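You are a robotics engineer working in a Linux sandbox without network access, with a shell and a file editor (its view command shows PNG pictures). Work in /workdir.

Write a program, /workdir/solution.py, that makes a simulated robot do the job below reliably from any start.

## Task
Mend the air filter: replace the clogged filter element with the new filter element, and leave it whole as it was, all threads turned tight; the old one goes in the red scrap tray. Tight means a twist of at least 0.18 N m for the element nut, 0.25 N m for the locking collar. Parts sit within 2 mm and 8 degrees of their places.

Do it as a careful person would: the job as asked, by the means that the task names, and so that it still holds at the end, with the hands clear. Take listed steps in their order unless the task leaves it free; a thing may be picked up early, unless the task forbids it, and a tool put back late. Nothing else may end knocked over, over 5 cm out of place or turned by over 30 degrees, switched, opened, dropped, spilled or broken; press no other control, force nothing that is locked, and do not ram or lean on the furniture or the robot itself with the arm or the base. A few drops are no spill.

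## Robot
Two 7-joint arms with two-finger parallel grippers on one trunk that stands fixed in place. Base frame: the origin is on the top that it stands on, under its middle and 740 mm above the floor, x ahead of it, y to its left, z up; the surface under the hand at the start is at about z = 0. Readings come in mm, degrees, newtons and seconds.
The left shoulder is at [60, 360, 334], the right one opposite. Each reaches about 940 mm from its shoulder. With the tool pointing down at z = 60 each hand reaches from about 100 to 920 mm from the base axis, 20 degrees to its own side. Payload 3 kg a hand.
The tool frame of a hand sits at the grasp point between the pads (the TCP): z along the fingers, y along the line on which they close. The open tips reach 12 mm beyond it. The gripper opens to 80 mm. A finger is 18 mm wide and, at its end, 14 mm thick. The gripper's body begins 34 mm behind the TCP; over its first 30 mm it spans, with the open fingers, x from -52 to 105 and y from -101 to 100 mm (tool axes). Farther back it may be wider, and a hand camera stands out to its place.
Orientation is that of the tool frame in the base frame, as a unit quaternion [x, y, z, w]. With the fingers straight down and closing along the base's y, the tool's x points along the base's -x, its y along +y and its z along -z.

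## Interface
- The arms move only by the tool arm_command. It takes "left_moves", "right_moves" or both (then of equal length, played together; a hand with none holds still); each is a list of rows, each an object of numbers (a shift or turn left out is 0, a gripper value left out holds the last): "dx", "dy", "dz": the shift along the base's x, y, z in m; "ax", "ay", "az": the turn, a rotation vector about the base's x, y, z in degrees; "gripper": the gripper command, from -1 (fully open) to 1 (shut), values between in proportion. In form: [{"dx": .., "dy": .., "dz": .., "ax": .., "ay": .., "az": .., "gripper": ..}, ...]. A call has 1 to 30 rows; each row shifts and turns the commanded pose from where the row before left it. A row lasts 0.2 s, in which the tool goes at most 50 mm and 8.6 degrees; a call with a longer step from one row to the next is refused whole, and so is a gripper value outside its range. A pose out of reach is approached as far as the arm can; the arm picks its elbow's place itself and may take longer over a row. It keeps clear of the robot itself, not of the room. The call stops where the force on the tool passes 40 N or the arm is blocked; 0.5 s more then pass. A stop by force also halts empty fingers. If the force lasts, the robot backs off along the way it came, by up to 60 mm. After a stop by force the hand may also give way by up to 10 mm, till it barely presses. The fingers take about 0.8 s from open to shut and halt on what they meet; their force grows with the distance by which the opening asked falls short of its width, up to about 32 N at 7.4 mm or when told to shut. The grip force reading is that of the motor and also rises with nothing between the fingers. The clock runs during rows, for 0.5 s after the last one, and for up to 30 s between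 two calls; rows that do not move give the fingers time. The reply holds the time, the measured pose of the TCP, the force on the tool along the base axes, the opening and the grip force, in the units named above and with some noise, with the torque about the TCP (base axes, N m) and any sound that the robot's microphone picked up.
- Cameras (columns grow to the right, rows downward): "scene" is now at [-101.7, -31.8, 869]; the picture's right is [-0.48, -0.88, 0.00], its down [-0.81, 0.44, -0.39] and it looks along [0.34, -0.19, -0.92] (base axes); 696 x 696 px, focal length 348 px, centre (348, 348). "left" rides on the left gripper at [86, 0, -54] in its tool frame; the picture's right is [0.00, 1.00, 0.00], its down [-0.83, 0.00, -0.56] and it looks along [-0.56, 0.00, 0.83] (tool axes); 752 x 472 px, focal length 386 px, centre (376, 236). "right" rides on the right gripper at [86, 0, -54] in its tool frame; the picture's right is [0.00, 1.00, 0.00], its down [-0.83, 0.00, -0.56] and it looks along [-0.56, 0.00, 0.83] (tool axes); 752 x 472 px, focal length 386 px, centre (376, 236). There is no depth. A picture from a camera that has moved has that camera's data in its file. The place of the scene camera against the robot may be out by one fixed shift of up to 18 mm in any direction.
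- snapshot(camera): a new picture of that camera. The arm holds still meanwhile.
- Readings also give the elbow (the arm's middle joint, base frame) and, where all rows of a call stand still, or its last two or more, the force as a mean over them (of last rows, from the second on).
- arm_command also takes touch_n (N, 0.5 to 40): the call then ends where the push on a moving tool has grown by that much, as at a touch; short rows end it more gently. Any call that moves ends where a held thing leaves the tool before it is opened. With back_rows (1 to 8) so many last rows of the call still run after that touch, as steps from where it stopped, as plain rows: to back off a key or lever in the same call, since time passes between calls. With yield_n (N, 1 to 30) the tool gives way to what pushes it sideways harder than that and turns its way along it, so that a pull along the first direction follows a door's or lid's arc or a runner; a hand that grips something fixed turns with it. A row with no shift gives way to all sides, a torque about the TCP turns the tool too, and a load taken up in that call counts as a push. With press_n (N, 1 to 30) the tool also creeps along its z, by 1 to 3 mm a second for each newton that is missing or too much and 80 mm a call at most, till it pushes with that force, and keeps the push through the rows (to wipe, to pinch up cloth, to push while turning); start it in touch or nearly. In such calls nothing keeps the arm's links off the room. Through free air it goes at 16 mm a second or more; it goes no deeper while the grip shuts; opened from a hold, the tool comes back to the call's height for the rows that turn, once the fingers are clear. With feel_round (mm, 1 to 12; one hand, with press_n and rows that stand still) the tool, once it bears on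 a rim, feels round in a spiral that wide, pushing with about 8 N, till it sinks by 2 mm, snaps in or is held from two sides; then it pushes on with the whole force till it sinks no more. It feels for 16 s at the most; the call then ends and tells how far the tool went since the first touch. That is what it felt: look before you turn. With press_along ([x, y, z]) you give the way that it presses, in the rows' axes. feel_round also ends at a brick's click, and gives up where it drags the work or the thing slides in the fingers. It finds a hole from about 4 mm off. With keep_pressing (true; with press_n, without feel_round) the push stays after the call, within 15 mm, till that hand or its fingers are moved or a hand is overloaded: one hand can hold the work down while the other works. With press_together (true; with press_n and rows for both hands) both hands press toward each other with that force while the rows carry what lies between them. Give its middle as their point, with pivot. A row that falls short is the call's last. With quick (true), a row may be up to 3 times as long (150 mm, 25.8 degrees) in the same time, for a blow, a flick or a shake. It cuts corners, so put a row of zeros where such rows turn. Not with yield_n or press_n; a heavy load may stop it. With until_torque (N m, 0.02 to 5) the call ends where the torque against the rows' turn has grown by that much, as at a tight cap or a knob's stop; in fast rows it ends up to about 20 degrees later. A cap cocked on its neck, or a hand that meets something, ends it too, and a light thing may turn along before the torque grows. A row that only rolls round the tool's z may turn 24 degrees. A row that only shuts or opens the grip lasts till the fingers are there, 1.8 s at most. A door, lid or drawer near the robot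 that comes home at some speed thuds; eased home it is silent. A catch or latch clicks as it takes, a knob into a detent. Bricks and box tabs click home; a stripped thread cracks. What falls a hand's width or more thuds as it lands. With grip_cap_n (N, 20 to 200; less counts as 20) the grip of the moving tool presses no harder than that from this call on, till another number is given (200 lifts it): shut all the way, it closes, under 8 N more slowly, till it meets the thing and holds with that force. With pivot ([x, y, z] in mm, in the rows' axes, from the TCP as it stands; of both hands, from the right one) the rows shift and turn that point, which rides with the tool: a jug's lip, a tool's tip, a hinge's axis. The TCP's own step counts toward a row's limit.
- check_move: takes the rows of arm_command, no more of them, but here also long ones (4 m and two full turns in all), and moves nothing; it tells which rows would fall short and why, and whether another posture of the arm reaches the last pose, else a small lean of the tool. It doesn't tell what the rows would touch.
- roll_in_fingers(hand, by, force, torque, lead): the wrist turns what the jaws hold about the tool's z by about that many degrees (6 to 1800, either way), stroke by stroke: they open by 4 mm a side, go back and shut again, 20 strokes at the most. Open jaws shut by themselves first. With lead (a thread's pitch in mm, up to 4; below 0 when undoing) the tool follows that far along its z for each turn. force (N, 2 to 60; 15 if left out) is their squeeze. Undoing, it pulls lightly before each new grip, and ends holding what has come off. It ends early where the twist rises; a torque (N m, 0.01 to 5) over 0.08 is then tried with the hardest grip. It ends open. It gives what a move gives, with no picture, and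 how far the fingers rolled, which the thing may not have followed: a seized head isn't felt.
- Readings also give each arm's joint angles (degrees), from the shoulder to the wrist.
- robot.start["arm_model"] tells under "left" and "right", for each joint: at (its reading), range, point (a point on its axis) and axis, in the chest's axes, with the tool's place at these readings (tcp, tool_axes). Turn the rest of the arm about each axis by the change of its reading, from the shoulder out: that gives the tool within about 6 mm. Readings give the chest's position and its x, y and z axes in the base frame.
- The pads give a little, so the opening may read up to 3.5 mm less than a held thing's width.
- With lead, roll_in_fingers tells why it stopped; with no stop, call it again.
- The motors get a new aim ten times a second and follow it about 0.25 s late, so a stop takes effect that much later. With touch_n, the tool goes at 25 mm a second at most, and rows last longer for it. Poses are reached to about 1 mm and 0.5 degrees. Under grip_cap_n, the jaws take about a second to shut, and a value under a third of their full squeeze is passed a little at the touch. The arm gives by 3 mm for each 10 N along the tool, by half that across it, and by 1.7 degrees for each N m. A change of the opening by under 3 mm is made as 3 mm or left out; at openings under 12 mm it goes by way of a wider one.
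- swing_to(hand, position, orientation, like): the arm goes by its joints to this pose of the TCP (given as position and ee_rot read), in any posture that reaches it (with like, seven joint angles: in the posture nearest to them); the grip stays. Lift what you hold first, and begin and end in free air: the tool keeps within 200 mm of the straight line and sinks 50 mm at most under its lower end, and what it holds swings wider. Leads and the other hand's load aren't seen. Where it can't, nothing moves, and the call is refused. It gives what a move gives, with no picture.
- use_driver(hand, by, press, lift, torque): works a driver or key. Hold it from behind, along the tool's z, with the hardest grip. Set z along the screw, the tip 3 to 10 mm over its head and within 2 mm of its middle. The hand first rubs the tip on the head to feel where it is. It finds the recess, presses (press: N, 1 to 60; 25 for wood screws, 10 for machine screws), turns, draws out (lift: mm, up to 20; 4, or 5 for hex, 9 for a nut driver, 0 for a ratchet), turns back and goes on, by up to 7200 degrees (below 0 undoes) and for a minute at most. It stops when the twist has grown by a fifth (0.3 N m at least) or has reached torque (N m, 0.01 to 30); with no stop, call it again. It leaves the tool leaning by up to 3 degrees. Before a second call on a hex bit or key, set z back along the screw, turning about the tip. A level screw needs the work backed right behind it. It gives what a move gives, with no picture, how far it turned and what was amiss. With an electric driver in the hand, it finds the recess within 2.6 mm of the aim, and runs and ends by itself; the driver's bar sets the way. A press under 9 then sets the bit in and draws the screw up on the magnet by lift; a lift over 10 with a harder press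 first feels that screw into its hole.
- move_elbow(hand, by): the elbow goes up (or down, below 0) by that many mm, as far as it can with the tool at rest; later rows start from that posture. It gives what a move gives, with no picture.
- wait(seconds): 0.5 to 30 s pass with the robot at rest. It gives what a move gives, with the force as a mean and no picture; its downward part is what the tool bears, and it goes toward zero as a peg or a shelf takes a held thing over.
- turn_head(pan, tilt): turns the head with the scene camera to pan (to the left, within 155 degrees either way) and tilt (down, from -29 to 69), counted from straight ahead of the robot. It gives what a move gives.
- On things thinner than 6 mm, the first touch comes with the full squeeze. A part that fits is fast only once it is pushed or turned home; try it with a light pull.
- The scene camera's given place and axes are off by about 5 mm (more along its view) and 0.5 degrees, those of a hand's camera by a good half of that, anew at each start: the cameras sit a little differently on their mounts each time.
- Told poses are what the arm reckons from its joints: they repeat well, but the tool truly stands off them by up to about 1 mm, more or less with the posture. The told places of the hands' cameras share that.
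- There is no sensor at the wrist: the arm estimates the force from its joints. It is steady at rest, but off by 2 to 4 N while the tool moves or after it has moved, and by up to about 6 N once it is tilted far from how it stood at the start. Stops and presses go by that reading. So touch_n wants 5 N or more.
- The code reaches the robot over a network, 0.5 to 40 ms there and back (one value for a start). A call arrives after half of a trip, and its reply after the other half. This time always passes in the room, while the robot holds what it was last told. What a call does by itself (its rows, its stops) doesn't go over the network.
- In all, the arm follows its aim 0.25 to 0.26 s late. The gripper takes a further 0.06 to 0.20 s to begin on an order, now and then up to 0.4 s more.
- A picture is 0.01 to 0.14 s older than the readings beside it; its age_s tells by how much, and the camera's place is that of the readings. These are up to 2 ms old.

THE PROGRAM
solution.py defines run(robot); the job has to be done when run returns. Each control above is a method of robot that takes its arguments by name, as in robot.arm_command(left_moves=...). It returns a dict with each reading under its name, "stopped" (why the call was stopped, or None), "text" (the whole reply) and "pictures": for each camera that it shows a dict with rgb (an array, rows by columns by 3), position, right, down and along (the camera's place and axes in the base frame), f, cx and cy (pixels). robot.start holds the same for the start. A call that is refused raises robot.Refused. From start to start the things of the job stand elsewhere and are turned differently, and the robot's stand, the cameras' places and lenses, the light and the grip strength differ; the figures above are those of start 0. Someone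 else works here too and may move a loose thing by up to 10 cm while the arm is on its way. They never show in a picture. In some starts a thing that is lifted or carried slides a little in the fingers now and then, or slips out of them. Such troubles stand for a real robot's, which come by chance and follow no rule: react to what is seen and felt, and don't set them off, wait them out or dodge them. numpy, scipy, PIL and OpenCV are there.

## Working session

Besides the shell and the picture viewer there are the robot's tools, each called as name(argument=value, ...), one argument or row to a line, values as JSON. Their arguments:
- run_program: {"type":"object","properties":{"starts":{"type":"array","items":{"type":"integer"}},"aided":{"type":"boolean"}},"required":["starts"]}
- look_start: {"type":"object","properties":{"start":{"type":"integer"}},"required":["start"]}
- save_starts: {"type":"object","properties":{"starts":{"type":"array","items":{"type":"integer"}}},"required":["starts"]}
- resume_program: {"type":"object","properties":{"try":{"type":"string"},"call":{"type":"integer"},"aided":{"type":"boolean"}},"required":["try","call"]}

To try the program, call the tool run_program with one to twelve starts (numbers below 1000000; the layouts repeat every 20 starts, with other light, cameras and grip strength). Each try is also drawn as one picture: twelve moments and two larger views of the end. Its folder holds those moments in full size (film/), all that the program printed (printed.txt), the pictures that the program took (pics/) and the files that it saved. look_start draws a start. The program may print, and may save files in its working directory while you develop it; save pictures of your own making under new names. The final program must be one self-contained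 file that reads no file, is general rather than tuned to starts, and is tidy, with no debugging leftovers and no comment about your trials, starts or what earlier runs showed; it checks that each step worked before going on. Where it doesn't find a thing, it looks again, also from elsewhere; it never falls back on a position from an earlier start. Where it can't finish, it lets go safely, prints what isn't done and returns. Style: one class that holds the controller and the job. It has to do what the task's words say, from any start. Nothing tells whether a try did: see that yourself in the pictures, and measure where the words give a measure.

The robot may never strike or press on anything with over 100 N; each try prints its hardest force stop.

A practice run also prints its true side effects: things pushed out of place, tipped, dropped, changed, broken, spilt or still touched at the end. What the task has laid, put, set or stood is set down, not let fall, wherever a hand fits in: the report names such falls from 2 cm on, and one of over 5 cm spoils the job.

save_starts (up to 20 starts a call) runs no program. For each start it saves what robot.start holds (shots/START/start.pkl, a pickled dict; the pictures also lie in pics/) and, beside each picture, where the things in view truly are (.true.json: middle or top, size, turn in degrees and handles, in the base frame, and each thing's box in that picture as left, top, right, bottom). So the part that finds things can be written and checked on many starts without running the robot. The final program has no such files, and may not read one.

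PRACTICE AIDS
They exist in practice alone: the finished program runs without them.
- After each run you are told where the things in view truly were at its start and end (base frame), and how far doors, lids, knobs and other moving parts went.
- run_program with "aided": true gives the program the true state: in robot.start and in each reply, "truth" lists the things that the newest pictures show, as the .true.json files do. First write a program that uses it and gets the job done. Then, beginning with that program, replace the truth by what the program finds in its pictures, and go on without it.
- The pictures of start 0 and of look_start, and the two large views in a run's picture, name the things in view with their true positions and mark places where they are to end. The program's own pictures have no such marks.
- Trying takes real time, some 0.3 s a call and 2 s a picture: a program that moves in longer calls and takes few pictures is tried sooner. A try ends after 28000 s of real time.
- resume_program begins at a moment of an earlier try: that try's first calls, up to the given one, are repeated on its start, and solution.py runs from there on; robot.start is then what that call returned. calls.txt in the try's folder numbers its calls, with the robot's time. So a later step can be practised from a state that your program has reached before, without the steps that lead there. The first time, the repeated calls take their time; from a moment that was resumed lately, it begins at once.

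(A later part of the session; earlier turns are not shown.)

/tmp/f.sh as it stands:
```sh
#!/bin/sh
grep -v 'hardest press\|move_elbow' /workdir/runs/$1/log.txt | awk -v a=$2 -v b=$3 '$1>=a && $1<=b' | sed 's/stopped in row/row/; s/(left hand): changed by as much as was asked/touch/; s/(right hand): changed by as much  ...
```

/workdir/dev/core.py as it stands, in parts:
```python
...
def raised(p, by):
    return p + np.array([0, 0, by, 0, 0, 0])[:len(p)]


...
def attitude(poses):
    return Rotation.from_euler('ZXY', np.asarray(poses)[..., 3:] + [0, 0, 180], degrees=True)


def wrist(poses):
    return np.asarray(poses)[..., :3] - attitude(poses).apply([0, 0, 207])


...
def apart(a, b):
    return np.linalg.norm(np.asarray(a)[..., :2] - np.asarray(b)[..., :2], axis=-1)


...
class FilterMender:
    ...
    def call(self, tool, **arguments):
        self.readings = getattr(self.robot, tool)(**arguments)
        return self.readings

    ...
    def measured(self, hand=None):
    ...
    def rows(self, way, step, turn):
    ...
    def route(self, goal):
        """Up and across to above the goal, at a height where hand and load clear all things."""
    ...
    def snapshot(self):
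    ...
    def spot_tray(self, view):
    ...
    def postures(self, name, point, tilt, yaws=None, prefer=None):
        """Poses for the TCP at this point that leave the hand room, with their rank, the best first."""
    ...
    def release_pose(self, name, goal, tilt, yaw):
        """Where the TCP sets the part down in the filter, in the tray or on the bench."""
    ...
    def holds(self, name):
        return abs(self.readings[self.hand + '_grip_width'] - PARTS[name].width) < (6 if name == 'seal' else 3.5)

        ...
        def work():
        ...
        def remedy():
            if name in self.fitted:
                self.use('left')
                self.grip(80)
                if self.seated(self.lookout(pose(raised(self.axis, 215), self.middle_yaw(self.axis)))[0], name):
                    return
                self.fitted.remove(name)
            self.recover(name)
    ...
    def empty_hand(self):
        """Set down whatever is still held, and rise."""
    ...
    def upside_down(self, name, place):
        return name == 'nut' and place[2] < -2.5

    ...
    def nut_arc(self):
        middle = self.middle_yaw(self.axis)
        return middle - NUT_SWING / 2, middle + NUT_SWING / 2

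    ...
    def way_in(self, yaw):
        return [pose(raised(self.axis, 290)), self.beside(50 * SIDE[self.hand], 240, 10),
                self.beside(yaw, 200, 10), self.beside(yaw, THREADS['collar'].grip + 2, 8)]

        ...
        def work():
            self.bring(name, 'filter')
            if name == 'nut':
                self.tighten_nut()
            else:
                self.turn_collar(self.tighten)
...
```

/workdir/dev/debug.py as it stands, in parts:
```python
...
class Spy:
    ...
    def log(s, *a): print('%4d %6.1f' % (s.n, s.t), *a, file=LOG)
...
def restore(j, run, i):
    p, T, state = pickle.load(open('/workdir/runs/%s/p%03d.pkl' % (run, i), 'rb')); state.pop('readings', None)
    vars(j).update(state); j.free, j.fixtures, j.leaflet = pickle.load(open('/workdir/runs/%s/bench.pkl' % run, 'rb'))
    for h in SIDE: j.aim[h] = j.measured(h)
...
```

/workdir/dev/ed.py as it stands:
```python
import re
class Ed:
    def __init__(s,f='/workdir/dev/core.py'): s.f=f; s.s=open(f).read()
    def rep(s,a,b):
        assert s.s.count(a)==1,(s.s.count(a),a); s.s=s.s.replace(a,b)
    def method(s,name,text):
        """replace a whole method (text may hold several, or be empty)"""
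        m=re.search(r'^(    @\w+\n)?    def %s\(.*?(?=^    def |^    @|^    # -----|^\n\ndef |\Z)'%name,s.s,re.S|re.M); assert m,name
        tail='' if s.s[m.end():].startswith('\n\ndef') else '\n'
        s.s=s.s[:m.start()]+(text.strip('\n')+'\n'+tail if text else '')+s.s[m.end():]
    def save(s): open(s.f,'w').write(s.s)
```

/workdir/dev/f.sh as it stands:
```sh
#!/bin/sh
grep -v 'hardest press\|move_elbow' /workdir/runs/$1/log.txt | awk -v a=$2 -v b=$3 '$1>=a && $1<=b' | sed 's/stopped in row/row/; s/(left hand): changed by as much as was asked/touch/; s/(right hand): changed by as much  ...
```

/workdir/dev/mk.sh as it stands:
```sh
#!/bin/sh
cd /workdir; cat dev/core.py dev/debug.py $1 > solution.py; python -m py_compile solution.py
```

run_program(
  starts=[182,401],
  aided=true,
)

```text
start 182: the program ran to its end; ended at 7 s after 5 calls; force stops 0; side effects: none; picture: runs/060_start182/film.png
truly, at the start (base frame, mm): new filter element middle [9.0, -104.0, 18.0], turned 151.0 degrees; clear filter bowl middle [180.0, 60.0, 111.0], turned -90.0 degrees; slotted guard middle [180.0, 60.0, 100.0], turned -90.0 degrees; element nut middle [180.0, 60.0, 129.0], turned -90.0 degrees; locking collar middle [180.0, 60.0, 58.0], turned -90.0 degrees; scrap top [167.0, -113.0, 4.0], turned 69.0 degrees; filter leaflet middle [391.0, 114.0, 133.0], turned -85.0 degrees
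truly, at the end (base frame, mm): new filter element middle [9.0, -104.0, 18.0], turned 151.0 degrees; baffle disc middle [180.0, 60.0, 118.0], turned -90.0 degrees; clear filter bowl middle [180.0, 60.0, 111.0], turned -90.0 degrees; slotted guard middle [180.0, 60.0, 100.0], turned -90.0 degrees; element nut middle [180.0, 60.0, 129.0], turned -90.0 degrees; locking collar middle [180.0, 60.0, 58.0], turned -90.0 degrees; scrap top [167.0, -113.0, 4.0], turned 69.0 degrees; filter leaflet middle [391.0, 114.0, 133.0], turned -85.0 degrees
         ~~~~~~~~~~~~~~~~~~~^^^^^^^^^^^^^^^^^^
  File "solution.py", line 1328, in g
    pickle.dump((p, s.now, state), open('p%03d.pkl' % s.pics, 'wb')); s.pics += 1
    ~~~~~~~~~~~^^^^^^^^^^^^^^^^^^^^^^^^^^^^^^^^^^^^^^^^^^^^^^^^^^^^^
AttributeError: Can't get local object 'experiment.<locals>.sw'

start 401: the program ran to its end; ended at 5 s after 5 calls; force stops 0; side effects: none; picture: runs/060_start401/film.png
truly, at the start (base frame, mm): new filter element middle [331.0, -35.0, 18.0], turned -82.0 degrees; clear filter bowl middle [230.0, 10.0, 111.0], turned -90.0 degrees; slotted guard middle [230.0, 10.0, 100.0], turned -90.0 degrees; element nut middle [230.0, 10.0, 129.0], turned -90.0 degrees; locking collar middle [230.0, 10.0, 58.0], turned -90.0 degrees; scrap top [225.0, -220.0, 4.0], turned -90.0 degrees; filter leaflet middle [492.0, -107.0, 133.0], turned -89.0 degrees
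truly, at the end (base frame, mm): new filter element middle [331.0, -35.0, 18.0], turned -82.0 degrees; baffle disc middle [230.0, 10.0, 118.0], turned -90.0 degrees; clear filter bowl middle [230.0, 10.0, 111.0], turned -90.0 degrees; slotted guard middle [230.0, 10.0, 100.0], turned -90.0 degrees; element nut middle [230.0, 10.0, 129.0], turned -90.0 degrees; locking collar middle [230.0, 10.0, 58.0], turned -90.0 degrees; scrap top [225.0, -220.0, 4.0], turned -90.0 degrees; filter leaflet middle [492.0, -107.0, 133.0], turned -89.0 degrees
         ~~~~~~~~~~~~~~~~~~~^^^^^^^^^^^^^^^^^^
  File "solution.py", line 1328, in g
    pickle.dump((p, s.now, state), open('p%03d.pkl' % s.pics, 'wb')); s.pics += 1
    ~~~~~~~~~~~^^^^^^^^^^^^^^^^^^^^^^^^^^^^^^^^^^^^^^^^^^^^^^^^^^^^^
AttributeError: Can't get local object 'experiment.<locals>.sw'
```

```bash
cd /workdir; for r in $(ls -d runs/* | tail -2); do echo $r; cut -c1-230 $r/log.txt; done; sh dev/f.sh 054_start135 540 700 170 | head -40
```

```text
runs/060_start182
   0    0.0 >> survey left
   0    0.0 before left [508.4 240.8 404.7   0.    0.    0. ] elbow [42.9, 349.0, 659.9] [5.5, -17.3, 8.4, 126.3, 2.6, 70.8, 12.7]
   0    0.0 before right [ 459.7 -155.3  346.3    0.     0.     0.1] elbow [80.1, -428.1, 653.1] [64.9, -21.6, -34.9, 135.1, -13.6, 63.6, 38.1]
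   1    2.1       swing_to {'position': [459.7, -155.3, 346.3], 'orientation': [0.0, 0.999999500000375, 0.0, -0.000999999499999976], 'like': [27.118533672379897, -15, 0, 125, 0, 60, 27.118533672379897]} p [ 460.  -155.7  346.3] F 
   1    2.1 after left [508.4 240.8 404.6   0.    0.    0. ] elbow [42.9, 349.0, 659.9] [5.5, -17.3, 8.4, 126.3, 2.6, 70.8, 12.7]
   1    2.1 after right [ 460.  -155.7  346.3    0.1    0.1    0.3] elbow [39.2, -354.9, 660.1] [18.4, -17.6, 8.0, 135.3, 2.9, 62.4, 24.6]
   5    7.0 Traceback (most recent call last):
  File "solution.py", line 1388, in run
    try: (experiment if 'experiment' in globals() else FilterMender.mend)(job)
         ~~~~~~~~~~~~~~~~~~~~~~~~~~~~~~~~~~~~~~~~~~~~~~~~~~~~~~~~~~~~~~~~^^^^^
  File "solution.py", line 1398, in experiment
    j.survey(); show('end')
    ~~~~~~~~^^
  File "solution.py", line 1345, in g
    try: r = f(self, *a, **k)
             ~^^^^^^^^^^^^^^^
  File "solution.py", line 496, in survey
    view = self.snapshot()
  File "solution.py", line 307, in snapshot
    picture = self.robot.snapshot(camera=self.hand)['pictures'][self.hand]
              ~~~~~~~~~~~~~~~~~~~^^^^^^^^^^^^^^^^^^
  File "solution.py", line 1328, in g
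    pickle.dump((p, s.now, state), open('p%03d.pkl' % s.pics, 'wb')); s.pics += 1
    ~~~~~~~~~~~^^^^^^^^^^^^^^^^^^^^^^^^^^^^^^^^^^^^^^^^^^^^^^^^^^^^^
AttributeError: Can't get local object 'experiment.<locals>.sw'

   5    7.0 END cpu 0 {'new element': ([9.0, -104.0, 18.0], 151.0, 0), 'bowl': ([180.0, 60.0, 111.0], -90.0, 0), 'guard': ([180.0, 60.0, 100.0], -90.0, 0), 'nut': ([180.0, 60.0, 129.0], -90.0, 0), 'collar': ([180.0, 60.0, 58.0], -
runs/060_start401
   0    0.0 >> survey left
   0    0.0 before left [483.4  38.1 364.5   0.    0.    0. ] elbow [99.8, 314.1, 655.0] [6.0, -4.7, 30.4, 118.4, 2.7, 65.7, 35.3]
   0    0.0 before right [ 472.8 -414.6  397.    -0.1   -0.     0.1] elbow [-1.0, -357.1, 655.0] [-5.3, -25.4, -1.9, 134.9, -0.9, 70.5, -6.6]
   1    1.4       swing_to {'position': [483.4, 38.1, 364.5], 'orientation': [0.0, 1.0, 0.0, 6.123233995736766e-17], 'like': [37.244782892659444, -15, 0, 125, 0, 60, 37.244782892659444]} p [483.5  38.2 364.4] F [-0.5, 0.9, 0.6] Tz
   1    1.4 after left [483.5  38.2 364.4   0.    0.    0. ] elbow [103.0, 318.0, 655.1] [17.4, -4.3, 19.3, 118.4, 1.6, 65.6, 36.1]
   1    1.4 after right [ 472.6 -414.8  396.9   -0.1   -0.     0.1] elbow [-1.0, -357.1, 655.0] [-5.3, -25.4, -1.9, 134.9, -0.9, 70.5, -6.6]
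   5    5.1 Traceback (most recent call last):
  File "solution.py", line 1388, in run
    try: (experiment if 'experiment' in globals() else FilterMender.mend)(job)
         ~~~~~~~~~~~~~~~~~~~~~~~~~~~~~~~~~~~~~~~~~~~~~~~~~~~~~~~~~~~~~~~~^^^^^
  File "solution.py", line 1398, in experiment
    j.survey(); show('end')
    ~~~~~~~~^^
  File "solution.py", line 1345, in g
    try: r = f(self, *a, **k)
             ~^^^^^^^^^^^^^^^
  File "solution.py", line 496, in survey
    view = self.snapshot()
  File "solution.py", line 307, in snapshot
    picture = self.robot.snapshot(camera=self.hand)['pictures'][self.hand]
              ~~~~~~~~~~~~~~~~~~~^^^^^^^^^^^^^^^^^^
  File "solution.py", line 1328, in g
    pickle.dump((p, s.now, state), open('p%03d.pkl' % s.pics, 'wb')); s.pics += 1
    ~~~~~~~~~~~^^^^^^^^^^^^^^^^^^^^^^^^^^^^^^^^^^^^^^^^^^^^^^^^^^^^^
AttributeError: Can't get local object 'experiment.<locals>.sw'

   5    5.1 END cpu 0 {'new element': ([331.0, -35.0, 18.0], -82.0, 0), 'bowl': ([230.0, 10.0, 111.0], -90.0, 0), 'guard': ([230.0, 10.0, 100.0], -90.0, 0), 'nut': ([230.0, 10.0, 129.0], -90.0, 0), 'collar': ([230.0, 10.0, 58.0], 
 551 574.6 plan left [137.4 135.8 30. -56. 0. 27. ]
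 555 578.0 look p022 [137.4 135.8 165. -56. 0. 27. ] new element [-0.7 -0.8]
 558 579.2 look p023 [137.4 135.8 64. -56. 0. 27. ] new element [-0.7 -1.2]
 564 583.0 >> take new element [138.3 134.8 30. -56. 0. 27. ] left
 567 586.9 held new element [-4.4 -0.3 11.6 0. ] tcp [138. 134. 50.3] w 23.3
 575 598.6 {'touch_n': 7} p [279.8 59.3 100.2] F [0.8, 0.5, 0.6] Tz 0.04 w 23.3 row 29 touch
 578 600.6 done {'new element': ([280.0, 60.0, 88.0], 154.0, 0)}
 578 600.6 >> bring seal filter left
 617 607.9 !! FAIL in plan : no hand can bring the seal to the filter
 617 607.9 >> empty_hand right
 618 609.6 wait {'seconds': 1.0} p [ 449.4 -139.2 429.7] F [-1.0, 0.1, 0.5] Tz 0.1 w 79.9 
 621 611.0 >> search seal right
 629 619.5 look p025 [ 161.6 -154.9 310. 0. 0. 0. ] tray [-2. 0.1]; bowl [0.9 4.5]; nut [-1.8 0.7]; baffle [-1.5 -0.1]; seal [-1.3 0. ]
 641 633.5 inspect seal [ 210.7 -152. 4. ] p029 (array([ 211.6, -151.8, 3.9]), [0.0, 0.0, 1.0]) true [212.0, -152.0, 4.0] 0
 648 642.5 >> take seal [ 211.6 -151.8 13.4 -120. 0. 0. ] left
 651 646.8 held seal [0.8 0.1 9.6 0. ] tcp [ 211.5 -151.6 33.6] w 20.4
 651 646.8 pick_up True level 0.0
 655 650.9 look p030 [155.6 57.7 158.4 -11.1 0. 0. ] bowl [4.9 2.9]; nut [-1.5 -0.5]; baffle [-1.7 -1.1]
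 658 655.9 {'touch_n': 6} p [164.3 56.2 13.9] F [0.8, 2.1, -1.1] Tz 0.01 w 20.4 row 13 touch
 660 658.0 >> search seal left
 666 663.9 look p031 [114. 56. 310. 0. 0. 0.] tray [-2.4 -0.7]; bowl [0.9 1.7]; nut [-1.9 -0.2]; baffle [-0.7 -1.9]; seal [-1.7 -0.1]
 679 675.8 inspect seal [162.3 56. 4. ] p035 (array([163.3, 55.4, 4.2]), [0.0, 0.0, 1.0]) true [164.0, 56.0, 4.0] 0
 681 675.8 plan left [163.3 55.4 13.4 -11.3 0. 0. ]
 686 685.3 look p036 [138.3 60.4 165. -11.3 0. 0. ] nut [-1.6 -0.3]; baffle [-1.8 -1.2]; seal [-1.1 -0. ]
 689 688.1 look p037 [163.3 55.4 36. -11.3 0. 0. ] baffle [ 1.1 -4. ]; seal [-0.5 0.2]
 693 690.4 >> take seal [163.5 56.2 13.4 -11.3 0. 0. ] left
 696 694.5 held seal [-1.2 -0.4 9.9 1. ] tcp [163.9 56.5 33.9] w 20.0
```

```bash
cd /workdir; cat > /tmp/x.py <<'E'
def experiment(j):
    s = j.robot
    restore(j, '054_start135', 24)
    j.fitted.append('new element'); j.places.pop('new element', None)
    s.log(j.aim, j.readings['left_elbow'], j.readings['left_joint angles'], j.places, j.fitted)
    point = raised(j.places['seal'], 13.4)
    for rank, goal in j.postures('seal', point, 0):
        way = [*j.route(goal), raised(goal, 30), raised(goal, -8)]
        s.log(round(rank, 1), goal, s.check_move(left_moves=j.rows(way, 600, 40))['text'][:200])
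    s.log(j.release_pose('seal', 'filter', 0, 0))
E
sh dev/mk.sh /tmp/x.py
```

```text
(no output)
```

resume_program(
  try="054_start135",
  call=578,
  aided=true,
)

```text
start 135: the program ran to its end; ended at 601 s after 22 calls; force stops 0; side effects: none; picture: runs/061_start135/film.png
truly, at the start (base frame, mm): new filter element middle [188.0, 105.0, 18.0], turned -176.0 degrees; clear filter bowl middle [280.0, 60.0, 111.0], turned -90.0 degrees; slotted guard middle [280.0, 60.0, 100.0], turned -90.0 degrees; element nut middle [280.0, 60.0, 129.0], turned -90.0 degrees; locking collar middle [280.0, 60.0, 58.0], turned -90.0 degrees; scrap top [330.0, -102.0, 4.0], turned 94.0 degrees; filter leaflet middle [537.0, -75.0, 133.0], turned -96.0 degrees; red scrap tray middle [330.0, -102.0, 11.0], turned 94.0 degrees
truly, at the end (base frame, mm): swirl ring middle [280.0, 60.0, 66.0], turned -90.0 degrees; new filter element middle [280.0, 60.0, 88.0], turned 154.0 degrees; element seal middle [212.0, -152.0, 4.0], turned -157.0 degrees; baffle disc middle [213.0, -88.0, 4.0], turned -77.0 degrees; clear filter bowl middle [341.0, 200.0, 55.0], turned -96.0 degrees; slotted guard middle [341.0, 200.0, 44.0], turned -96.0 degrees; element nut middle [196.0, -25.0, 8.0], turned 166.0 degrees; locking collar middle [340.0, 200.0, 9.0], turned -60.0 degrees; clogged filter element middle [329.0, -104.0, 22.0], turned -80.0 degrees; scrap top [330.0, -102.0, 4.0], turned 94.0 degrees; red scrap tray middle [330.0, -102.0, 11.0], turned 94.0 degrees; filter leaflet middle [537.0, -75.0, 133.0], turned -96.0 degrees; fleece disc middle [322.0, 445.0, 30.0], turned -90.0 degrees; ribbed grip middle [398.0, 445.0, 54.0], turned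 -90.0 degrees
```

```bash
cd /workdir; r=$(ls -d runs/* | tail -1); cut -c1-700 $r/log.txt | head -1;  cut -c1-260 $r/log.txt | tail -n +2
```

```text
   0    0.0 {'left': array([279.6,  59.7, 133.6, -83.6,  -0.5,  26.9]), 'right': array([ 479.6, -359.3,  600. ,    0. ,    0. ,    0. ])} [297.9, 383.1, 557.1] [154.4, -43.5, -96.7, 140.1, -51.1, 78.4, 13.7] {'bowl': array([343.9, 201.7,   0. ]), 'nut': array([194.8, -25.9,  -0. ]), 'baffle': array([212. , -89.8,  -0. ]), 'seal': array([ 211.6, -154.9,   -0. ]), 'old element': array([ 328. , -104.3,    4. ])} ['new element']
   1    0.0 18.9 [ 211.6 -154.9   13.4 -118.6    0.     0. ] left hand would fall short: row 2, 3, 4, 5 (row 2: joint 1 at its end (1 is at the shoulder); short by 3.0 mm and 1.0 degrees; another posture of the arm reaches the last pose)
   2    0.0 17.1 [ 211.6 -154.9   13.4 -103.6    0.     0. ] left hand would fall short: row 2, 3, 4 (row 2: joint 1 at its end (1 is at the shoulder); short by 113.0 mm and 16.0 degrees; another posture of the arm reaches the last pose)
   3    0.0 14.0 [ 211.6 -154.9   13.4  -73.6    0.     0. ] left hand would fall short: row 2, 3, 4 (row 2: joint 1 at its end (1 is at the shoulder); short by 110.0 mm and 13.0 degrees; another posture of the arm reaches the last pose)
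   4    0.0 13.4 [ 211.6 -154.9   13.4  -58.6    0.     0. ] left hand would fall short: row 2, 3, 4 (row 2: joint 1 at its end (1 is at the shoulder); short by 109.0 mm and 18.0 degrees; another posture of the arm reaches the last pose)
   5    0.0 12.9 [ 211.6 -154.9   13.4  -88.6    0.     0. ] left hand would fall short: row 2, 3, 4 (row 2: joint 1 at its end (1 is at the shoulder); short by 112.0 mm and 13.0 degrees; another posture of the arm reaches the last pose)
   6    0.0 10.3 [ 211.6 -154.9   13.4  -43.6    0.     0. ] left hand would fall short: row 3, 4, 5 (row 3: joint 1 at its end (1 is at the shoulder); short by 99.0 mm and 21.0 degrees; another posture of the arm reaches the last pose)
   7    0.0 10.2 [ 211.6 -154.9   13.4 -238.6    0.     0. ] left hand would fall short: row 4, 5, 6, 7 (row 4: joint 1 at its end (1 is at the shoulder); short by 19.0 mm and 13.0 degrees; another posture of the arm reaches the last pose)
   8    0.0 10.1 [ 211.6 -154.9   13.4 -223.6    0.     0. ] left hand would fall short: row 4, 5, 6, 7 (row 4: joint 1 at its end (1 is at the shoulder); short by 28.0 mm and 17.0 degrees; another posture of the arm reaches the last pose)
   9    0.0 9.9 [ 211.6 -154.9   13.4 -148.6    0.     0. ] left hand would fall short: row 3, 4, 5 (row 3: joint 1 at its end (1 is at the shoulder); short by 113.0 mm and 35.0 degrees; another posture of the arm reaches the last pose)
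  10    0.0 9.9 [ 211.6 -154.9   13.4 -253.6    0.     0. ] left hand would fall short: row 5, 6, 7, 8 (row 5: joint 1 at its end (1 is at the shoulder); short by 22.0 mm and 17.0 degrees; another posture of the arm reaches the last pose)
  11    0.0 8.8 [ 211.6 -154.9   13.4  -28.6    0.     0. ] left hand would fall short: row 3, 4, 5 (row 3: joint 1 at its end (1 is at the shoulder); short by 93.0 mm and 25.0 degrees; another posture of the arm reaches the last pose)
  12    0.0 8.1 [ 211.6 -154.9   13.4   31.4    0.     0. ] left hand would fall short: row 4, 5, 6 (row 4: joint 1 at its end (1 is at the shoulder); short by 64.0 mm and 33.0 degrees; another posture of the arm reaches the last pose)
  13    0.0 7.7 [ 211.6 -154.9   13.4 -208.6    0.     0. ] left hand would fall short: row 4, 5, 6, 7 (row 4: joint 1 at its end (1 is at the shoulder); short by 36.0 mm and 20.0 degrees; another posture of the arm reaches the last pose)
  14    0.0 6.6 [ 211.6 -154.9   13.4 -133.6    0.     0. ] left hand would fall short: row 2, 3, 4, 5 (row 2: joint 1 at its end (1 is at the shoulder); short by 3.0 mm and 1.0 degrees; another posture of the arm reaches the last pose)
  15    0.0 6.0 [ 211.6 -154.9   13.4 -268.6    0.     0. ] left hand would fall short: row 5, 6, 7, 8 (row 5: joint 1 at its end (1 is at the shoulder); short by 16.0 mm and 13.0 degrees; another posture of the arm reaches the last pose)
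  16    0.0 5.0 [ 211.6 -154.9   13.4 -163.6    0.     0. ] left hand would fall short: row 3, 4, 5, 6 (row 3: joint 1 at its end (1 is at the shoulder); short by 37.0 mm and 14.0 degrees; another posture of the arm reaches the last pose)
  17    0.0 4.9 [ 211.6 -154.9   13.4 -178.6    0.     0. ] left hand would fall short: row 3, 4, 5, 6 (row 3: joint 1 at its end (1 is at the shoulder); short by 32.0 mm and 14.0 degrees; another posture of the arm reaches the last pose)
  18    0.0 4.7 [ 211.6 -154.9   13.4  -13.6    0.     0. ] left hand would fall short: row 3, 4, 5 (row 3: joint 1 at its end (1 is at the shoulder); short by 87.0 mm and 28.0 degrees; another posture of the arm reaches the last pose)
  19    0.0 4.7 [ 211.6 -154.9   13.4    1.4    0.     0. ] left hand would fall short: row 4, 5, 6 (row 4: joint 1 at its end (1 is at the shoulder); short by 76.0 mm and 29.0 degrees; another posture of the arm reaches the last pose)
  20    0.0 4.5 [ 211.6 -154.9   13.4 -193.6    0.     0. ] left hand would fall short: row 3, 4, 5, 6 (row 3: joint 1 at its end (1 is at the shoulder); short by 26.0 mm and 13.0 degrees; another posture of the arm reaches the last pose)
  21    0.0 3.2 [ 211.6 -154.9   13.4   16.4    0.     0. ] left hand would fall short: row 4, 5, 6 (row 4: joint 1 at its end (1 is at the shoulder); short by 70.0 mm and 33.0 degrees; another posture of the arm reaches the last pose)
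  22    0.0 [279.3  59.9 119.4 -83.8   0.    0. ]
  22    0.0 END cpu 0 {'swirl': ([280.0, 60.0, 66.0], -90.0, 0), 'new element': ([280.0, 60.0, 88.0], 154.0, 0), 'bowl': ([341.0, 200.0, 55.0], -96.0, 0), 'guard': ([341.0, 200.0, 44.0], -96.0, 0), 'nut': ([196.0, -25.0, 8.0], 166.0, 0), 'collar': ([340.0, 200
```

```bash
cd /workdir
python - <<'E'
import sys; sys.path.insert(0,'dev')
from ed import Ed
e=Ed()
e.method('persist','''
    def persist(self, work, remedy=lambda: None):
        """Do the work; after a mishap, free the hand, apply the remedy and do it again."""
        failed = False
        while True:
            try:
                if failed:
                    self.empty_hand()
                    remedy()
                return work()
            except (RuntimeError, self.robot.Refused) as mishap:
                if not self.retries:
                    raise
                print('Trying again: %s.' % mishap)
                self.retries -= 1
                failed = True
''')
e.rep("steps = [('look over the bench', self.survey, ())]","steps = [('look over the bench', self.persist, (self.survey,))]")
e.rep('''            except (RuntimeError, self.robot.Refused) as mishap:
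                print('Stopped''','''            except Exception as mishap:
                print('Stopped''')
e.rep('''                except (RuntimeError, self.robot.Refused) as mishap:
                    print('The hand''','''                except Exception as mishap:
                    print('The hand''')
e.save()
E
awk 'length>116{print FILENAME": "FNR": "length": "$0}' dev/core.py
python - <<'E'
import ast,re
s=open('/workdir/dev/core.py').read(); t=ast.parse(s)
names=[n.name for n in ast.walk(t) if isinstance(n,ast.FunctionDef)]+[x.id for n in t.body if isinstance(n,ast.Assign) for tt in n.targets for x in ast.walk(tt) if isinstance(x,ast.Name)]
print('unused:',[n for n in names if len(re.findall(r'\b%s\b'%n,s))<2])
attrs=set(re.findall(r'self\.(\w+) =',s)); print('attrs once:',[a for a in attrs if len(re.findall(r'self\.%s\b'%a,s))<3])
print([n.name for n in ast.walk(t) if isinstance(n,ast.FunctionDef) and not ast.get_docstring(n)])
E
grep -n -i 'trial\|start [0-9]\|debug\|truth\|layout\|open(' dev/core.py
```

```text
dev/core.py: 280: 120:         self.call('swing_to', hand=self.hand, position=goal[:3].tolist(), orientation=attitude(goal).as_quat().tolist(),
dev/core.py: 392: 118:         if name != 'bowl' and len(self.fixtures) and apart(self.fixtures[self.fixtures[:, 2] > 30], point).min() < 15:
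dev/core.py: 492: 122:         for stations in (((240, 0, 34), (240, 0, 8)), ((260, 200, 30), (260, 200, 8)), ((300, -130, 30), (300, -130, 8))):
dev/core.py: 1268: 118:         steps += [('take off the ' + name, self.bring, (name, 'bench')) for name in ('bowl', 'nut', 'baffle', 'seal')]
unused: ['__init__']
attrs once: []
['pose', 'raised', 'at_height', 'attitude', 'wrist', 'shoulder', 'heading', 'apart', 'ramp', 'disc', 'project', 'outline', 'blobs', 'filled', 'run', '__init__', 'call', 'command', 'measured', 'rows', 'go', 'grip', 'snapshot', 'corrected', 'shows_collar', 'spot_tray', 'axis', 'seat', 'find_tray', 'holds', 'check_hold', 'upside_down', 'nut_arc', 'take_hold', 'tighten_nut', 'way_in', 'mend', 'share', 'share', 'errors', 'work', 'remedy', 'way', 'widest', 'work']
744:    def still_open(self, name, goal):
761:            if apart(self.places[name], grasp) > 12 or not self.still_open(name, grasp):
830:            if clear and self.still_open(name, release):
```

```bash
cd /workdir
python - <<'E'
import sys; sys.path.insert(0,'dev')
from ed import Ed
e=Ed()
e.rep('''        self.call('swing_to', hand=self.hand, position=goal[:3].tolist(), orientation=attitude(goal).as_quat().tolist(),
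''','''        self.call('swing_to', hand=self.hand, position=goal[:3].tolist(),
                  orientation=attitude(goal).as_quat().tolist(),
''')
e.rep('''        if name != 'bowl' and len(self.fixtures) and apart(self.fixtures[self.fixtures[:, 2] > 30], point).min() < 15:
''','''        if name != 'bowl' and np.any(apart(self.fixtures[self.fixtures[:, 2] > 30], point) < 15):
''')
e.rep('''        for stations in (((240, 0, 34), (240, 0, 8)), ((260, 200, 30), (260, 200, 8)), ((300, -130, 30), (300, -130, 8))):
            views = []
            for x, y, tilt in stations:
''','''        for x, y, far_tilt in ((240, 0, 34), (260, 200, 30), (300, -130, 30)):
            views = []
            for tilt in (far_tilt, 8):
''')
e.rep('''        steps += [('take off the ' + name, self.bring, (name, 'bench')) for name in ('bowl', 'nut', 'baffle', 'seal')]
''','''        steps += [('take off the ' + name, self.bring, (name, 'bench'))
                  for name in ('bowl', 'nut', 'baffle', 'seal')]
''')
def doc(head, text):
    ind = ' ' * (len(head) - len(head.lstrip()) + 4)
    e.rep(head + '\n', head + '\n' + ind + '"""' + text + '"""\n')
doc('def apart(a, b):', 'Distance as seen from above.')
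doc('    def measured(self, hand=None):', 'The pose as read; its yaw counts the whole turns of the wrist.')
doc('    def rows(self, way, step, turn):', 'The way as rows for the arm, each no longer than step and turn.')
doc('    def snapshot(self):', "A picture of the working hand's camera, as charts of colours that are judged against the bench's.")
doc('    def spot_tray(self, view):', "Note the tray's rim if the picture shows all of it.")
doc('    def upside_down(self, name, place):', "A nut on its head shows its hexagon lower than one that stands upright.")
doc('    def way_in(self, yaw):', 'From over the filter down to the collar, tilting the hand level on the way.')
doc('    def nut_arc(self):', 'The yaws between which the hand swings at the nut.')
doc('    def holds(self, name):', 'Whether the fingers stand as far apart as the part is wide.')
e.save()
E
awk 'length>116{print FILENAME": "FNR": "length": "$0}' dev/core.py; cp dev/core.py solution.py; python -m py_compile solution.py; cp dev/core.py dev/core_v6.py
```

```text
(no output)
```

run_program(
  starts=[1000,1021,1042,1063,1084,1105,1126,1147,1168,1189,1210,1231],
)

```text
start 1000: the program ran to its end; ended at 863 s after 647 calls; force stops 0; side effects: none; picture: runs/062_start1000/film.png
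truly, at the start (base frame, mm): new filter element middle [292.0, -195.0, 18.0], turned 57.0 degrees; clear filter bowl middle [280.0, -40.0, 111.0], turned -90.0 degrees; slotted guard middle [280.0, -40.0, 100.0], turned -90.0 degrees; element nut middle [280.0, -40.0, 129.0], turned -90.0 degrees; locking collar middle [280.0, -40.0, 58.0], turned -90.0 degrees; scrap top [184.0, -244.0, 4.0], turned -109.0 degrees; filter leaflet middle [618.0, -143.0, 133.0], turned -92.0 degrees
truly, at the end (base frame, mm): swirl ring middle [280.0, -40.0, 65.0], turned -90.0 degrees; new filter element middle [280.0, -40.0, 88.0], turned 61.0 degrees; element seal middle [280.0, -40.0, 110.0], turned 142.0 degrees; clear filter bowl middle [281.0, -40.0, 110.0], turned -90.0 degrees; slotted guard middle [280.0, -40.0, 100.0], turned -90.0 degrees; element nut middle [280.0, -40.0, 129.0], turned 114.0 degrees; locking collar middle [280.0, -40.0, 58.0], turned -74.0 degrees; clogged filter element middle [186.0, -243.0, 22.0], turned -77.0 degrees; scrap top [184.0, -244.0, 4.0], turned -109.0 degrees; red scrap tray middle [184.0, -244.0, 11.0], turned -109.0 degrees; filter leaflet middle [618.0, -143.0, 133.0], turned -92.0 degrees
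The filter is mended.

start 1021: the program ran to its end; ended at 1056 s after 832 calls; force stops 1, the hardest at 40 N; side effects: none; picture: runs/062_start1021/film.png
truly, at the start (base frame, mm): new filter element middle [331.0, -35.0, 18.0], turned -82.0 degrees; clear filter bowl middle [230.0, 10.0, 111.0], turned -90.0 degrees; slotted guard middle [230.0, 10.0, 100.0], turned -90.0 degrees; element nut middle [230.0, 10.0, 129.0], turned -90.0 degrees; locking collar middle [230.0, 10.0, 58.0], turned -90.0 degrees; scrap top [225.0, -220.0, 4.0], turned -90.0 degrees; filter leaflet middle [492.0, -107.0, 133.0], turned -89.0 degrees
truly, at the end (base frame, mm): swirl ring middle [230.0, 10.0, 65.0], turned -90.0 degrees; new filter element middle [230.0, 10.0, 88.0], turned -17.0 degrees; baffle disc middle [230.0, 10.0, 118.0], turned 132.0 degrees; clear filter bowl middle [230.0, 10.0, 110.0], turned -90.0 degrees; slotted guard middle [230.0, 10.0, 100.0], turned -90.0 degrees; element nut middle [230.0, 10.0, 129.0], turned 37.0 degrees; locking collar middle [230.0, 10.0, 58.0], turned -117.0 degrees; clogged filter element middle [226.0, -214.0, 22.0], turned -99.0 degrees; scrap top [225.0, -220.0, 4.0], turned -90.0 degrees; filter leaflet middle [492.0, -107.0, 133.0], turned -89.0 degrees; red scrap tray middle [225.0, -220.0, 11.0], turned -90.0 degrees
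The filter is mended.

start 1042: the program ran to its end; ended at 1177 s after 1025 calls; force stops 1, the hardest at 40 N; side effects: none; picture: runs/062_start1042/film.png
truly, at the start (base frame, mm): new filter element middle [9.0, -104.0, 18.0], turned 151.0 degrees; clear filter bowl middle [180.0, 60.0, 111.0], turned -90.0 degrees; slotted guard middle [180.0, 60.0, 100.0], turned -90.0 degrees; element nut middle [180.0, 60.0, 129.0], turned -90.0 degrees; locking collar middle [180.0, 60.0, 58.0], turned -90.0 degrees; scrap top [167.0, -113.0, 4.0], turned 69.0 degrees; filter leaflet middle [391.0, 114.0, 133.0], turned -85.0 degrees
truly, at the end (base frame, mm): swirl ring middle [180.0, 60.0, 65.0], turned -91.0 degrees; new filter element middle [180.0, 60.0, 88.0], turned -143.0 degrees; baffle disc middle [180.0, 60.0, 118.0], turned -145.0 degrees; clear filter bowl middle [179.0, 60.0, 110.0], turned -91.0 degrees; slotted guard middle [180.0, 60.0, 100.0], turned -94.0 degrees; element nut middle [180.0, 60.0, 129.0], turned 106.0 degrees; locking collar middle [180.0, 60.0, 58.0], turned -116.0 degrees; clogged filter element middle [167.0, -111.0, 22.0], turned -88.0 degrees; scrap top [167.0, -113.0, 4.0], turned 69.0 degrees; filter leaflet middle [391.0, 114.0, 133.0], turned -85.0 degrees; red scrap tray middle [167.0, -113.0, 11.0], turned 69.0 degrees
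The filter is mended.

start 1063: the program ran to its end; ended at 1180 s after 943 calls; force stops 0; side effects: none; picture: runs/062_start1063/film.png
truly, at the start (base frame, mm): new filter element middle [316.0, -78.0, 18.0], turned 120.0 degrees; clear filter bowl middle [280.0, 10.0, 111.0], turned -90.0 degrees; slotted guard middle [280.0, 10.0, 100.0], turned -90.0 degrees; element nut middle [280.0, 10.0, 129.0], turned -90.0 degrees; locking collar middle [280.0, 10.0, 58.0], turned -90.0 degrees; scrap top [173.0, -102.0, 4.0], turned -83.0 degrees; filter leaflet middle [478.0, 30.0, 133.0], turned -91.0 degrees; ribbed grip middle [398.0, 395.0, 54.0], turned -90.0 degrees
truly, at the end (base frame, mm): swirl ring middle [280.0, 10.0, 65.0], turned -90.0 degrees; new filter element middle [280.0, 10.0, 88.0], turned 122.0 degrees; baffle disc middle [280.0, 10.0, 118.0], turned -137.0 degrees; clear filter bowl middle [280.0, 10.0, 110.0], turned -90.0 degrees; slotted guard middle [279.0, 10.0, 100.0], turned -93.0 degrees; element nut middle [280.0, 10.0, 129.0], turned 75.0 degrees; locking collar middle [280.0, 10.0, 58.0], turned -93.0 degrees; clogged filter element middle [176.0, -100.0, 22.0], turned -168.0 degrees; scrap top [173.0, -102.0, 4.0], turned -83.0 degrees; filter leaflet middle [478.0, 30.0, 133.0], turned -91.0 degrees; red scrap tray middle [173.0, -102.0, 11.0], turned -83.0 degrees
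The filter is mended.

start 1084: the program ran to its end; ended at 941 s after 718 calls; force stops 1, the hardest at 40 N; side effects: none; picture: runs/062_start1084/film.png
truly, at the start (base frame, mm): new filter element middle [228.0, -130.0, 18.0], turned -81.0 degrees; clear filter bowl middle [280.0, 60.0, 111.0], turned -90.0 degrees; slotted guard middle [280.0, 60.0, 100.0], turned -90.0 degrees; element nut middle [280.0, 60.0, 129.0], turned -90.0 degrees; locking collar middle [280.0, 60.0, 58.0], turned -90.0 degrees; scrap top [326.0, -110.0, 4.0], turned -9.0 degrees; filter leaflet middle [559.0, -35.0, 133.0], turned -104.0 degrees; ribbed grip middle [398.0, 445.0, 54.0], turned -90.0 degrees
truly, at the end (base frame, mm): swirl ring middle [280.0, 60.0, 65.0], turned -90.0 degrees; new filter element middle [281.0, 60.0, 88.0], turned -48.0 degrees; baffle disc middle [280.0, 60.0, 118.0], turned 149.0 degrees; clear filter bowl middle [280.0, 61.0, 110.0], turned -91.0 degrees; slotted guard middle [280.0, 60.0, 100.0], turned -91.0 degrees; element nut middle [280.0, 60.0, 129.0], turned 53.0 degrees; locking collar middle [280.0, 60.0, 58.0], turned -55.0 degrees; clogged filter element middle [326.0, -108.0, 22.0], turned -156.0 degrees; scrap top [326.0, -110.0, 4.0], turned -9.0 degrees; red scrap tray middle [326.0, -110.0, 11.0], turned -9.0 degrees; filter leaflet middle [559.0, -35.0, 133.0], turned -104.0 degrees
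The filter is mended.

start 1105: the program ran to its end; ended at 1081 s after 865 calls; force stops 0; side effects: none; picture: runs/062_start1105/film.png
truly, at the start (base frame, mm): new filter element middle [192.0, 12.0, 18.0], turned 13.0 degrees; clear filter bowl middle [280.0, 60.0, 111.0], turned -90.0 degrees; slotted guard middle [280.0, 60.0, 100.0], turned -90.0 degrees; element nut middle [280.0, 60.0, 129.0], turned -90.0 degrees; locking collar middle [280.0, 60.0, 58.0], turned -90.0 degrees; scrap top [256.0, -153.0, 4.0], turned 81.0 degrees; filter leaflet middle [525.0, -33.0, 133.0], turned -93.0 degrees
truly, at the end (base frame, mm): swirl ring middle [280.0, 60.0, 65.0], turned -90.0 degrees; new filter element middle [280.0, 60.0, 88.0], turned -63.0 degrees; baffle disc middle [280.0, 60.0, 118.0], turned 163.0 degrees; clear filter bowl middle [280.0, 59.0, 110.0], turned -90.0 degrees; slotted guard middle [280.0, 60.0, 100.0], turned -87.0 degrees; element nut middle [280.0, 60.0, 129.0], turned 74.0 degrees; locking collar middle [280.0, 60.0, 58.0], turned -90.0 degrees; clogged filter element middle [253.0, -155.0, 22.0], turned -105.0 degrees; scrap top [256.0, -153.0, 4.0], turned 81.0 degrees; filter leaflet middle [525.0, -33.0, 133.0], turned -93.0 degrees; red scrap tray middle [256.0, -153.0, 11.0], turned 81.0 degrees
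The filter is mended.

start 1126: the program ran to its end; ended at 1060 s after 843 calls; force stops 0; side effects: none; picture: runs/062_start1126/film.png
truly, at the start (base frame, mm): new filter element middle [279.0, -126.0, 18.0], turned -151.0 degrees; clear filter bowl middle [230.0, 10.0, 111.0], turned -90.0 degrees; slotted guard middle [230.0, 10.0, 100.0], turned -90.0 degrees; element nut middle [230.0, 10.0, 129.0], turned -90.0 degrees; locking collar middle [230.0, 10.0, 58.0], turned -90.0 degrees; scrap top [132.0, -18.0, 4.0], turned -175.0 degrees; filter leaflet middle [533.0, 13.0, 133.0], turned -82.0 degrees
truly, at the end (base frame, mm): swirl ring middle [230.0, 10.0, 65.0], turned -90.0 degrees; new filter element middle [230.0, 11.0, 88.0], turned -151.0 degrees; baffle disc middle [231.0, 10.0, 118.0], turned -154.0 degrees; clear filter bowl middle [230.0, 10.0, 110.0], turned -90.0 degrees; slotted guard middle [230.0, 9.0, 100.0], turned -81.0 degrees; element nut middle [230.0, 10.0, 129.0], turned -92.0 degrees; locking collar middle [230.0, 10.0, 58.0], turned -63.0 degrees; clogged filter element middle [132.0, -17.0, 22.0], turned 180.0 degrees; scrap top [132.0, -18.0, 4.0], turned -175.0 degrees; red scrap tray middle [132.0, -18.0, 11.0], turned -175.0 degrees; filter leaflet middle [533.0, 13.0, 133.0], turned -82.0 degrees
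The filter is mended.

start 1147: the program ran to its end; ended at 3646 s after 3692 calls; force stops 0; side effects: none; picture: runs/062_start1147/film.png
truly, at the start (base frame, mm): new filter element middle [352.0, 51.0, 18.0], turned -12.0 degrees; clear filter bowl middle [280.0, 60.0, 111.0], turned -90.0 degrees; slotted guard middle [280.0, 60.0, 100.0], turned -90.0 degrees; element nut middle [280.0, 60.0, 129.0], turned -90.0 degrees; locking collar middle [280.0, 60.0, 58.0], turned -90.0 degrees; scrap top [169.0, -92.0, 4.0], turned 70.0 degrees; filter leaflet middle [554.0, -50.0, 133.0], turned -91.0 degrees; ribbed grip middle [398.0, 445.0, 54.0], turned -90.0 degrees
truly, at the end (base frame, mm): element seal middle [179.0, 24.0, 4.0], turned 103.0 degrees; locking collar middle [339.0, 200.0, 9.0], turned -64.0 degrees; scrap top [169.0, -92.0, 4.0], turned 70.0 degrees; red scrap tray middle [169.0, -92.0, 11.0], turned 70.0 degrees
Trying again: the left hand did not get through (stopped in row 29 (left hand): the held thing left the tool).
Trying again: the left hand did not get through (stopped in row 3 (left hand): the held thing left the tool).
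Trying again: the old element was not found.
Trying again: the old element was not found.
Trying again: the old element was not found.
Trying again: the old element was not found.
Trying again: the old element was not found.
Trying again: the old element was not found.
Trying again: the old element was not found.
Trying again: the old element was not found.
Trying again: the old element was not found.
Trying again: the old element was not found.
Trying again: the old element was not found.
Trying again: the old element was not found.
Trying again: the old element was not found.
Trying again: the old element was not found.
Trying again: the old element was not found.
Trying again: the old element was not found.
Trying again: the old element was not found.
Trying again: the old element was not found.
Stopped: the old element was not found. Not done: put the old element in the tray, fit the new element, fit the seal, fit the baffle, fit and tighten the nut, fit the bowl and tighten the collar.

start 1168: the program ran to its end; ended at 1201 s after 983 calls; force stops 0; side effects: none; picture: runs/062_start1168/film.png
truly, at the start (base frame, mm): new filter element middle [329.0, -103.0, 18.0], turned -87.0 degrees; clear filter bowl middle [280.0, 60.0, 111.0], turned -90.0 degrees; slotted guard middle [280.0, 60.0, 100.0], turned -90.0 degrees; element nut middle [280.0, 60.0, 129.0], turned -90.0 degrees; locking collar middle [280.0, 60.0, 58.0], turned -90.0 degrees; scrap top [148.0, -83.0, 4.0], turned 74.0 degrees; filter leaflet middle [529.0, 166.0, 133.0], turned -72.0 degrees; ribbed grip middle [398.0, 445.0, 54.0], turned -90.0 degrees
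truly, at the end (base frame, mm): swirl ring middle [280.0, 60.0, 65.0], turned -90.0 degrees; new filter element middle [280.0, 60.0, 88.0], turned -82.0 degrees; baffle disc middle [280.0, 60.0, 118.0], turned -63.0 degrees; clear filter bowl middle [281.0, 60.0, 110.0], turned -89.0 degrees; slotted guard middle [281.0, 60.0, 100.0], turned -86.0 degrees; element nut middle [280.0, 60.0, 129.0], turned -19.0 degrees; locking collar middle [280.0, 60.0, 58.0], turned -79.0 degrees; clogged filter element middle [150.0, -85.0, 22.0], turned -111.0 degrees; scrap top [148.0, -83.0, 4.0], turned 75.0 degrees; filter leaflet middle [529.0, 166.0, 133.0], turned -72.0 degrees; red scrap tray middle [148.0, -83.0, 11.0], turned 75.0 degrees
The filter is mended.

start 1189: the program ran to its end; ended at 1026 s after 773 calls; force stops 1, the hardest at 40 N; side effects: none; picture: runs/062_start1189/film.png
truly, at the start (base frame, mm): new filter element middle [403.0, -134.0, 18.0], turned -13.0 degrees; clear filter bowl middle [280.0, 10.0, 111.0], turned -90.0 degrees; slotted guard middle [280.0, 10.0, 100.0], turned -90.0 degrees; element nut middle [280.0, 10.0, 129.0], turned -90.0 degrees; locking collar middle [280.0, 10.0, 58.0], turned -90.0 degrees; scrap top [275.0, -220.0, 4.0], turned -90.0 degrees; filter leaflet middle [562.0, 86.0, 133.0], turned -95.0 degrees
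truly, at the end (base frame, mm): swirl ring middle [280.0, 10.0, 65.0], turned -91.0 degrees; new filter element middle [280.0, 10.0, 88.0], turned -58.0 degrees; baffle disc middle [280.0, 11.0, 118.0], turned 118.0 degrees; clear filter bowl middle [280.0, 10.0, 110.0], turned -85.0 degrees; slotted guard middle [280.0, 10.0, 100.0], turned -84.0 degrees; element nut middle [280.0, 10.0, 129.0], turned 84.0 degrees; locking collar middle [280.0, 10.0, 58.0], turned -37.0 degrees; clogged filter element middle [274.0, -213.0, 22.0], turned -57.0 degrees; scrap top [275.0, -220.0, 4.0], turned -90.0 degrees; filter leaflet middle [562.0, 86.0, 133.0], turned -95.0 degrees; red scrap tray middle [275.0, -220.0, 11.0], turned -90.0 degrees
Trying again: the left hand did not get through (stopped in row 3 (left hand): the force on the tool passed its limit at 40 N (the readings are from after the stop)).
The filter is mended.

start 1210: the program ran to its end; ended at 1279 s after 1013 calls; force stops 0; side effects: none; picture: runs/062_start1210/film.png
truly, at the start (base frame, mm): new filter element middle [202.0, -73.0, 18.0], turned 86.0 degrees; clear filter bowl middle [280.0, -40.0, 111.0], turned -90.0 degrees; slotted guard middle [280.0, -40.0, 100.0], turned -90.0 degrees; element nut middle [280.0, -40.0, 129.0], turned -90.0 degrees; locking collar middle [280.0, -40.0, 58.0], turned -90.0 degrees; scrap top [275.0, -270.0, 4.0], turned -90.0 degrees; filter leaflet middle [520.0, -23.0, 133.0], turned -86.0 degrees; red scrap tray middle [275.0, -270.0, 11.0], turned -90.0 degrees; ribbed grip middle [398.0, 345.0, 54.0], turned -90.0 degrees
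truly, at the end (base frame, mm): swirl ring middle [280.0, -40.0, 65.0], turned -90.0 degrees; new filter element middle [280.0, -41.0, 88.0], turned 81.0 degrees; clear filter bowl middle [280.0, -40.0, 110.0], turned -91.0 degrees; slotted guard middle [280.0, -40.0, 100.0], turned -91.0 degrees; element nut middle [280.0, -40.0, 129.0], turned 69.0 degrees; locking collar middle [280.0, -40.0, 58.0], turned -72.0 degrees; clogged filter element middle [275.0, -272.0, 22.0], turned -40.0 degrees; scrap top [275.0, -270.0, 4.0], turned -90.0 degrees; filter leaflet middle [520.0, -23.0, 133.0], turned -86.0 degrees; red scrap tray middle [275.0, -270.0, 11.0], turned -90.0 degrees
Trying again: the left hand did not get through (stopped in row 24 (left hand): the held thing left the tool).
Trying again: the left hand did not get through (stopped in row 1 (left hand): the held thing left the tool).
Trying again: the left hand did not get through (stopped in row 6 (left hand): the held thing left the tool).
The filter is mended.

start 1231: the program ran to its end; ended at 1051 s after 840 calls; force stops 0; side effects: none; picture: runs/062_start1231/film.png
truly, at the start (base frame, mm): new filter element middle [190.0, 21.0, 18.0], turned -126.0 degrees; clear filter bowl middle [280.0, 60.0, 111.0], turned -90.0 degrees; slotted guard middle [280.0, 60.0, 100.0], turned -90.0 degrees; element nut middle [280.0, 60.0, 129.0], turned -90.0 degrees; locking collar middle [280.0, 60.0, 58.0], turned -90.0 degrees; scrap top [340.0, -94.0, 4.0], turned 63.0 degrees; ribbed grip middle [398.0, 445.0, 54.0], turned -90.0 degrees; filter leaflet middle [555.0, 2.0, 133.0], turned -85.0 degrees; fleece disc middle [322.0, 445.0, 30.0], turned -90.0 degrees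; backing pad middle [398.0, 529.0, 20.0], turned -90.0 degrees
truly, at the end (base frame, mm): swirl ring middle [280.0, 60.0, 65.0], turned -89.0 degrees; new filter element middle [281.0, 60.0, 88.0], turned -166.0 degrees; baffle disc middle [280.0, 60.0, 118.0], turned -122.0 degrees; clear filter bowl middle [280.0, 59.0, 110.0], turned -90.0 degrees; slotted guard middle [280.0, 60.0, 100.0], turned -90.0 degrees; element nut middle [280.0, 60.0, 129.0], turned 47.0 degrees; locking collar middle [280.0, 60.0, 58.0], turned -69.0 degrees; clogged filter element middle [340.0, -92.0, 22.0], turned -94.0 degrees; scrap top [340.0, -94.0, 4.0], turned 63.0 degrees; red scrap tray middle [340.0, -94.0, 11.0], turned 63.0 degrees; filter leaflet middle [555.0, 2.0, 133.0], turned -85.0 degrees
The filter is mended.
```

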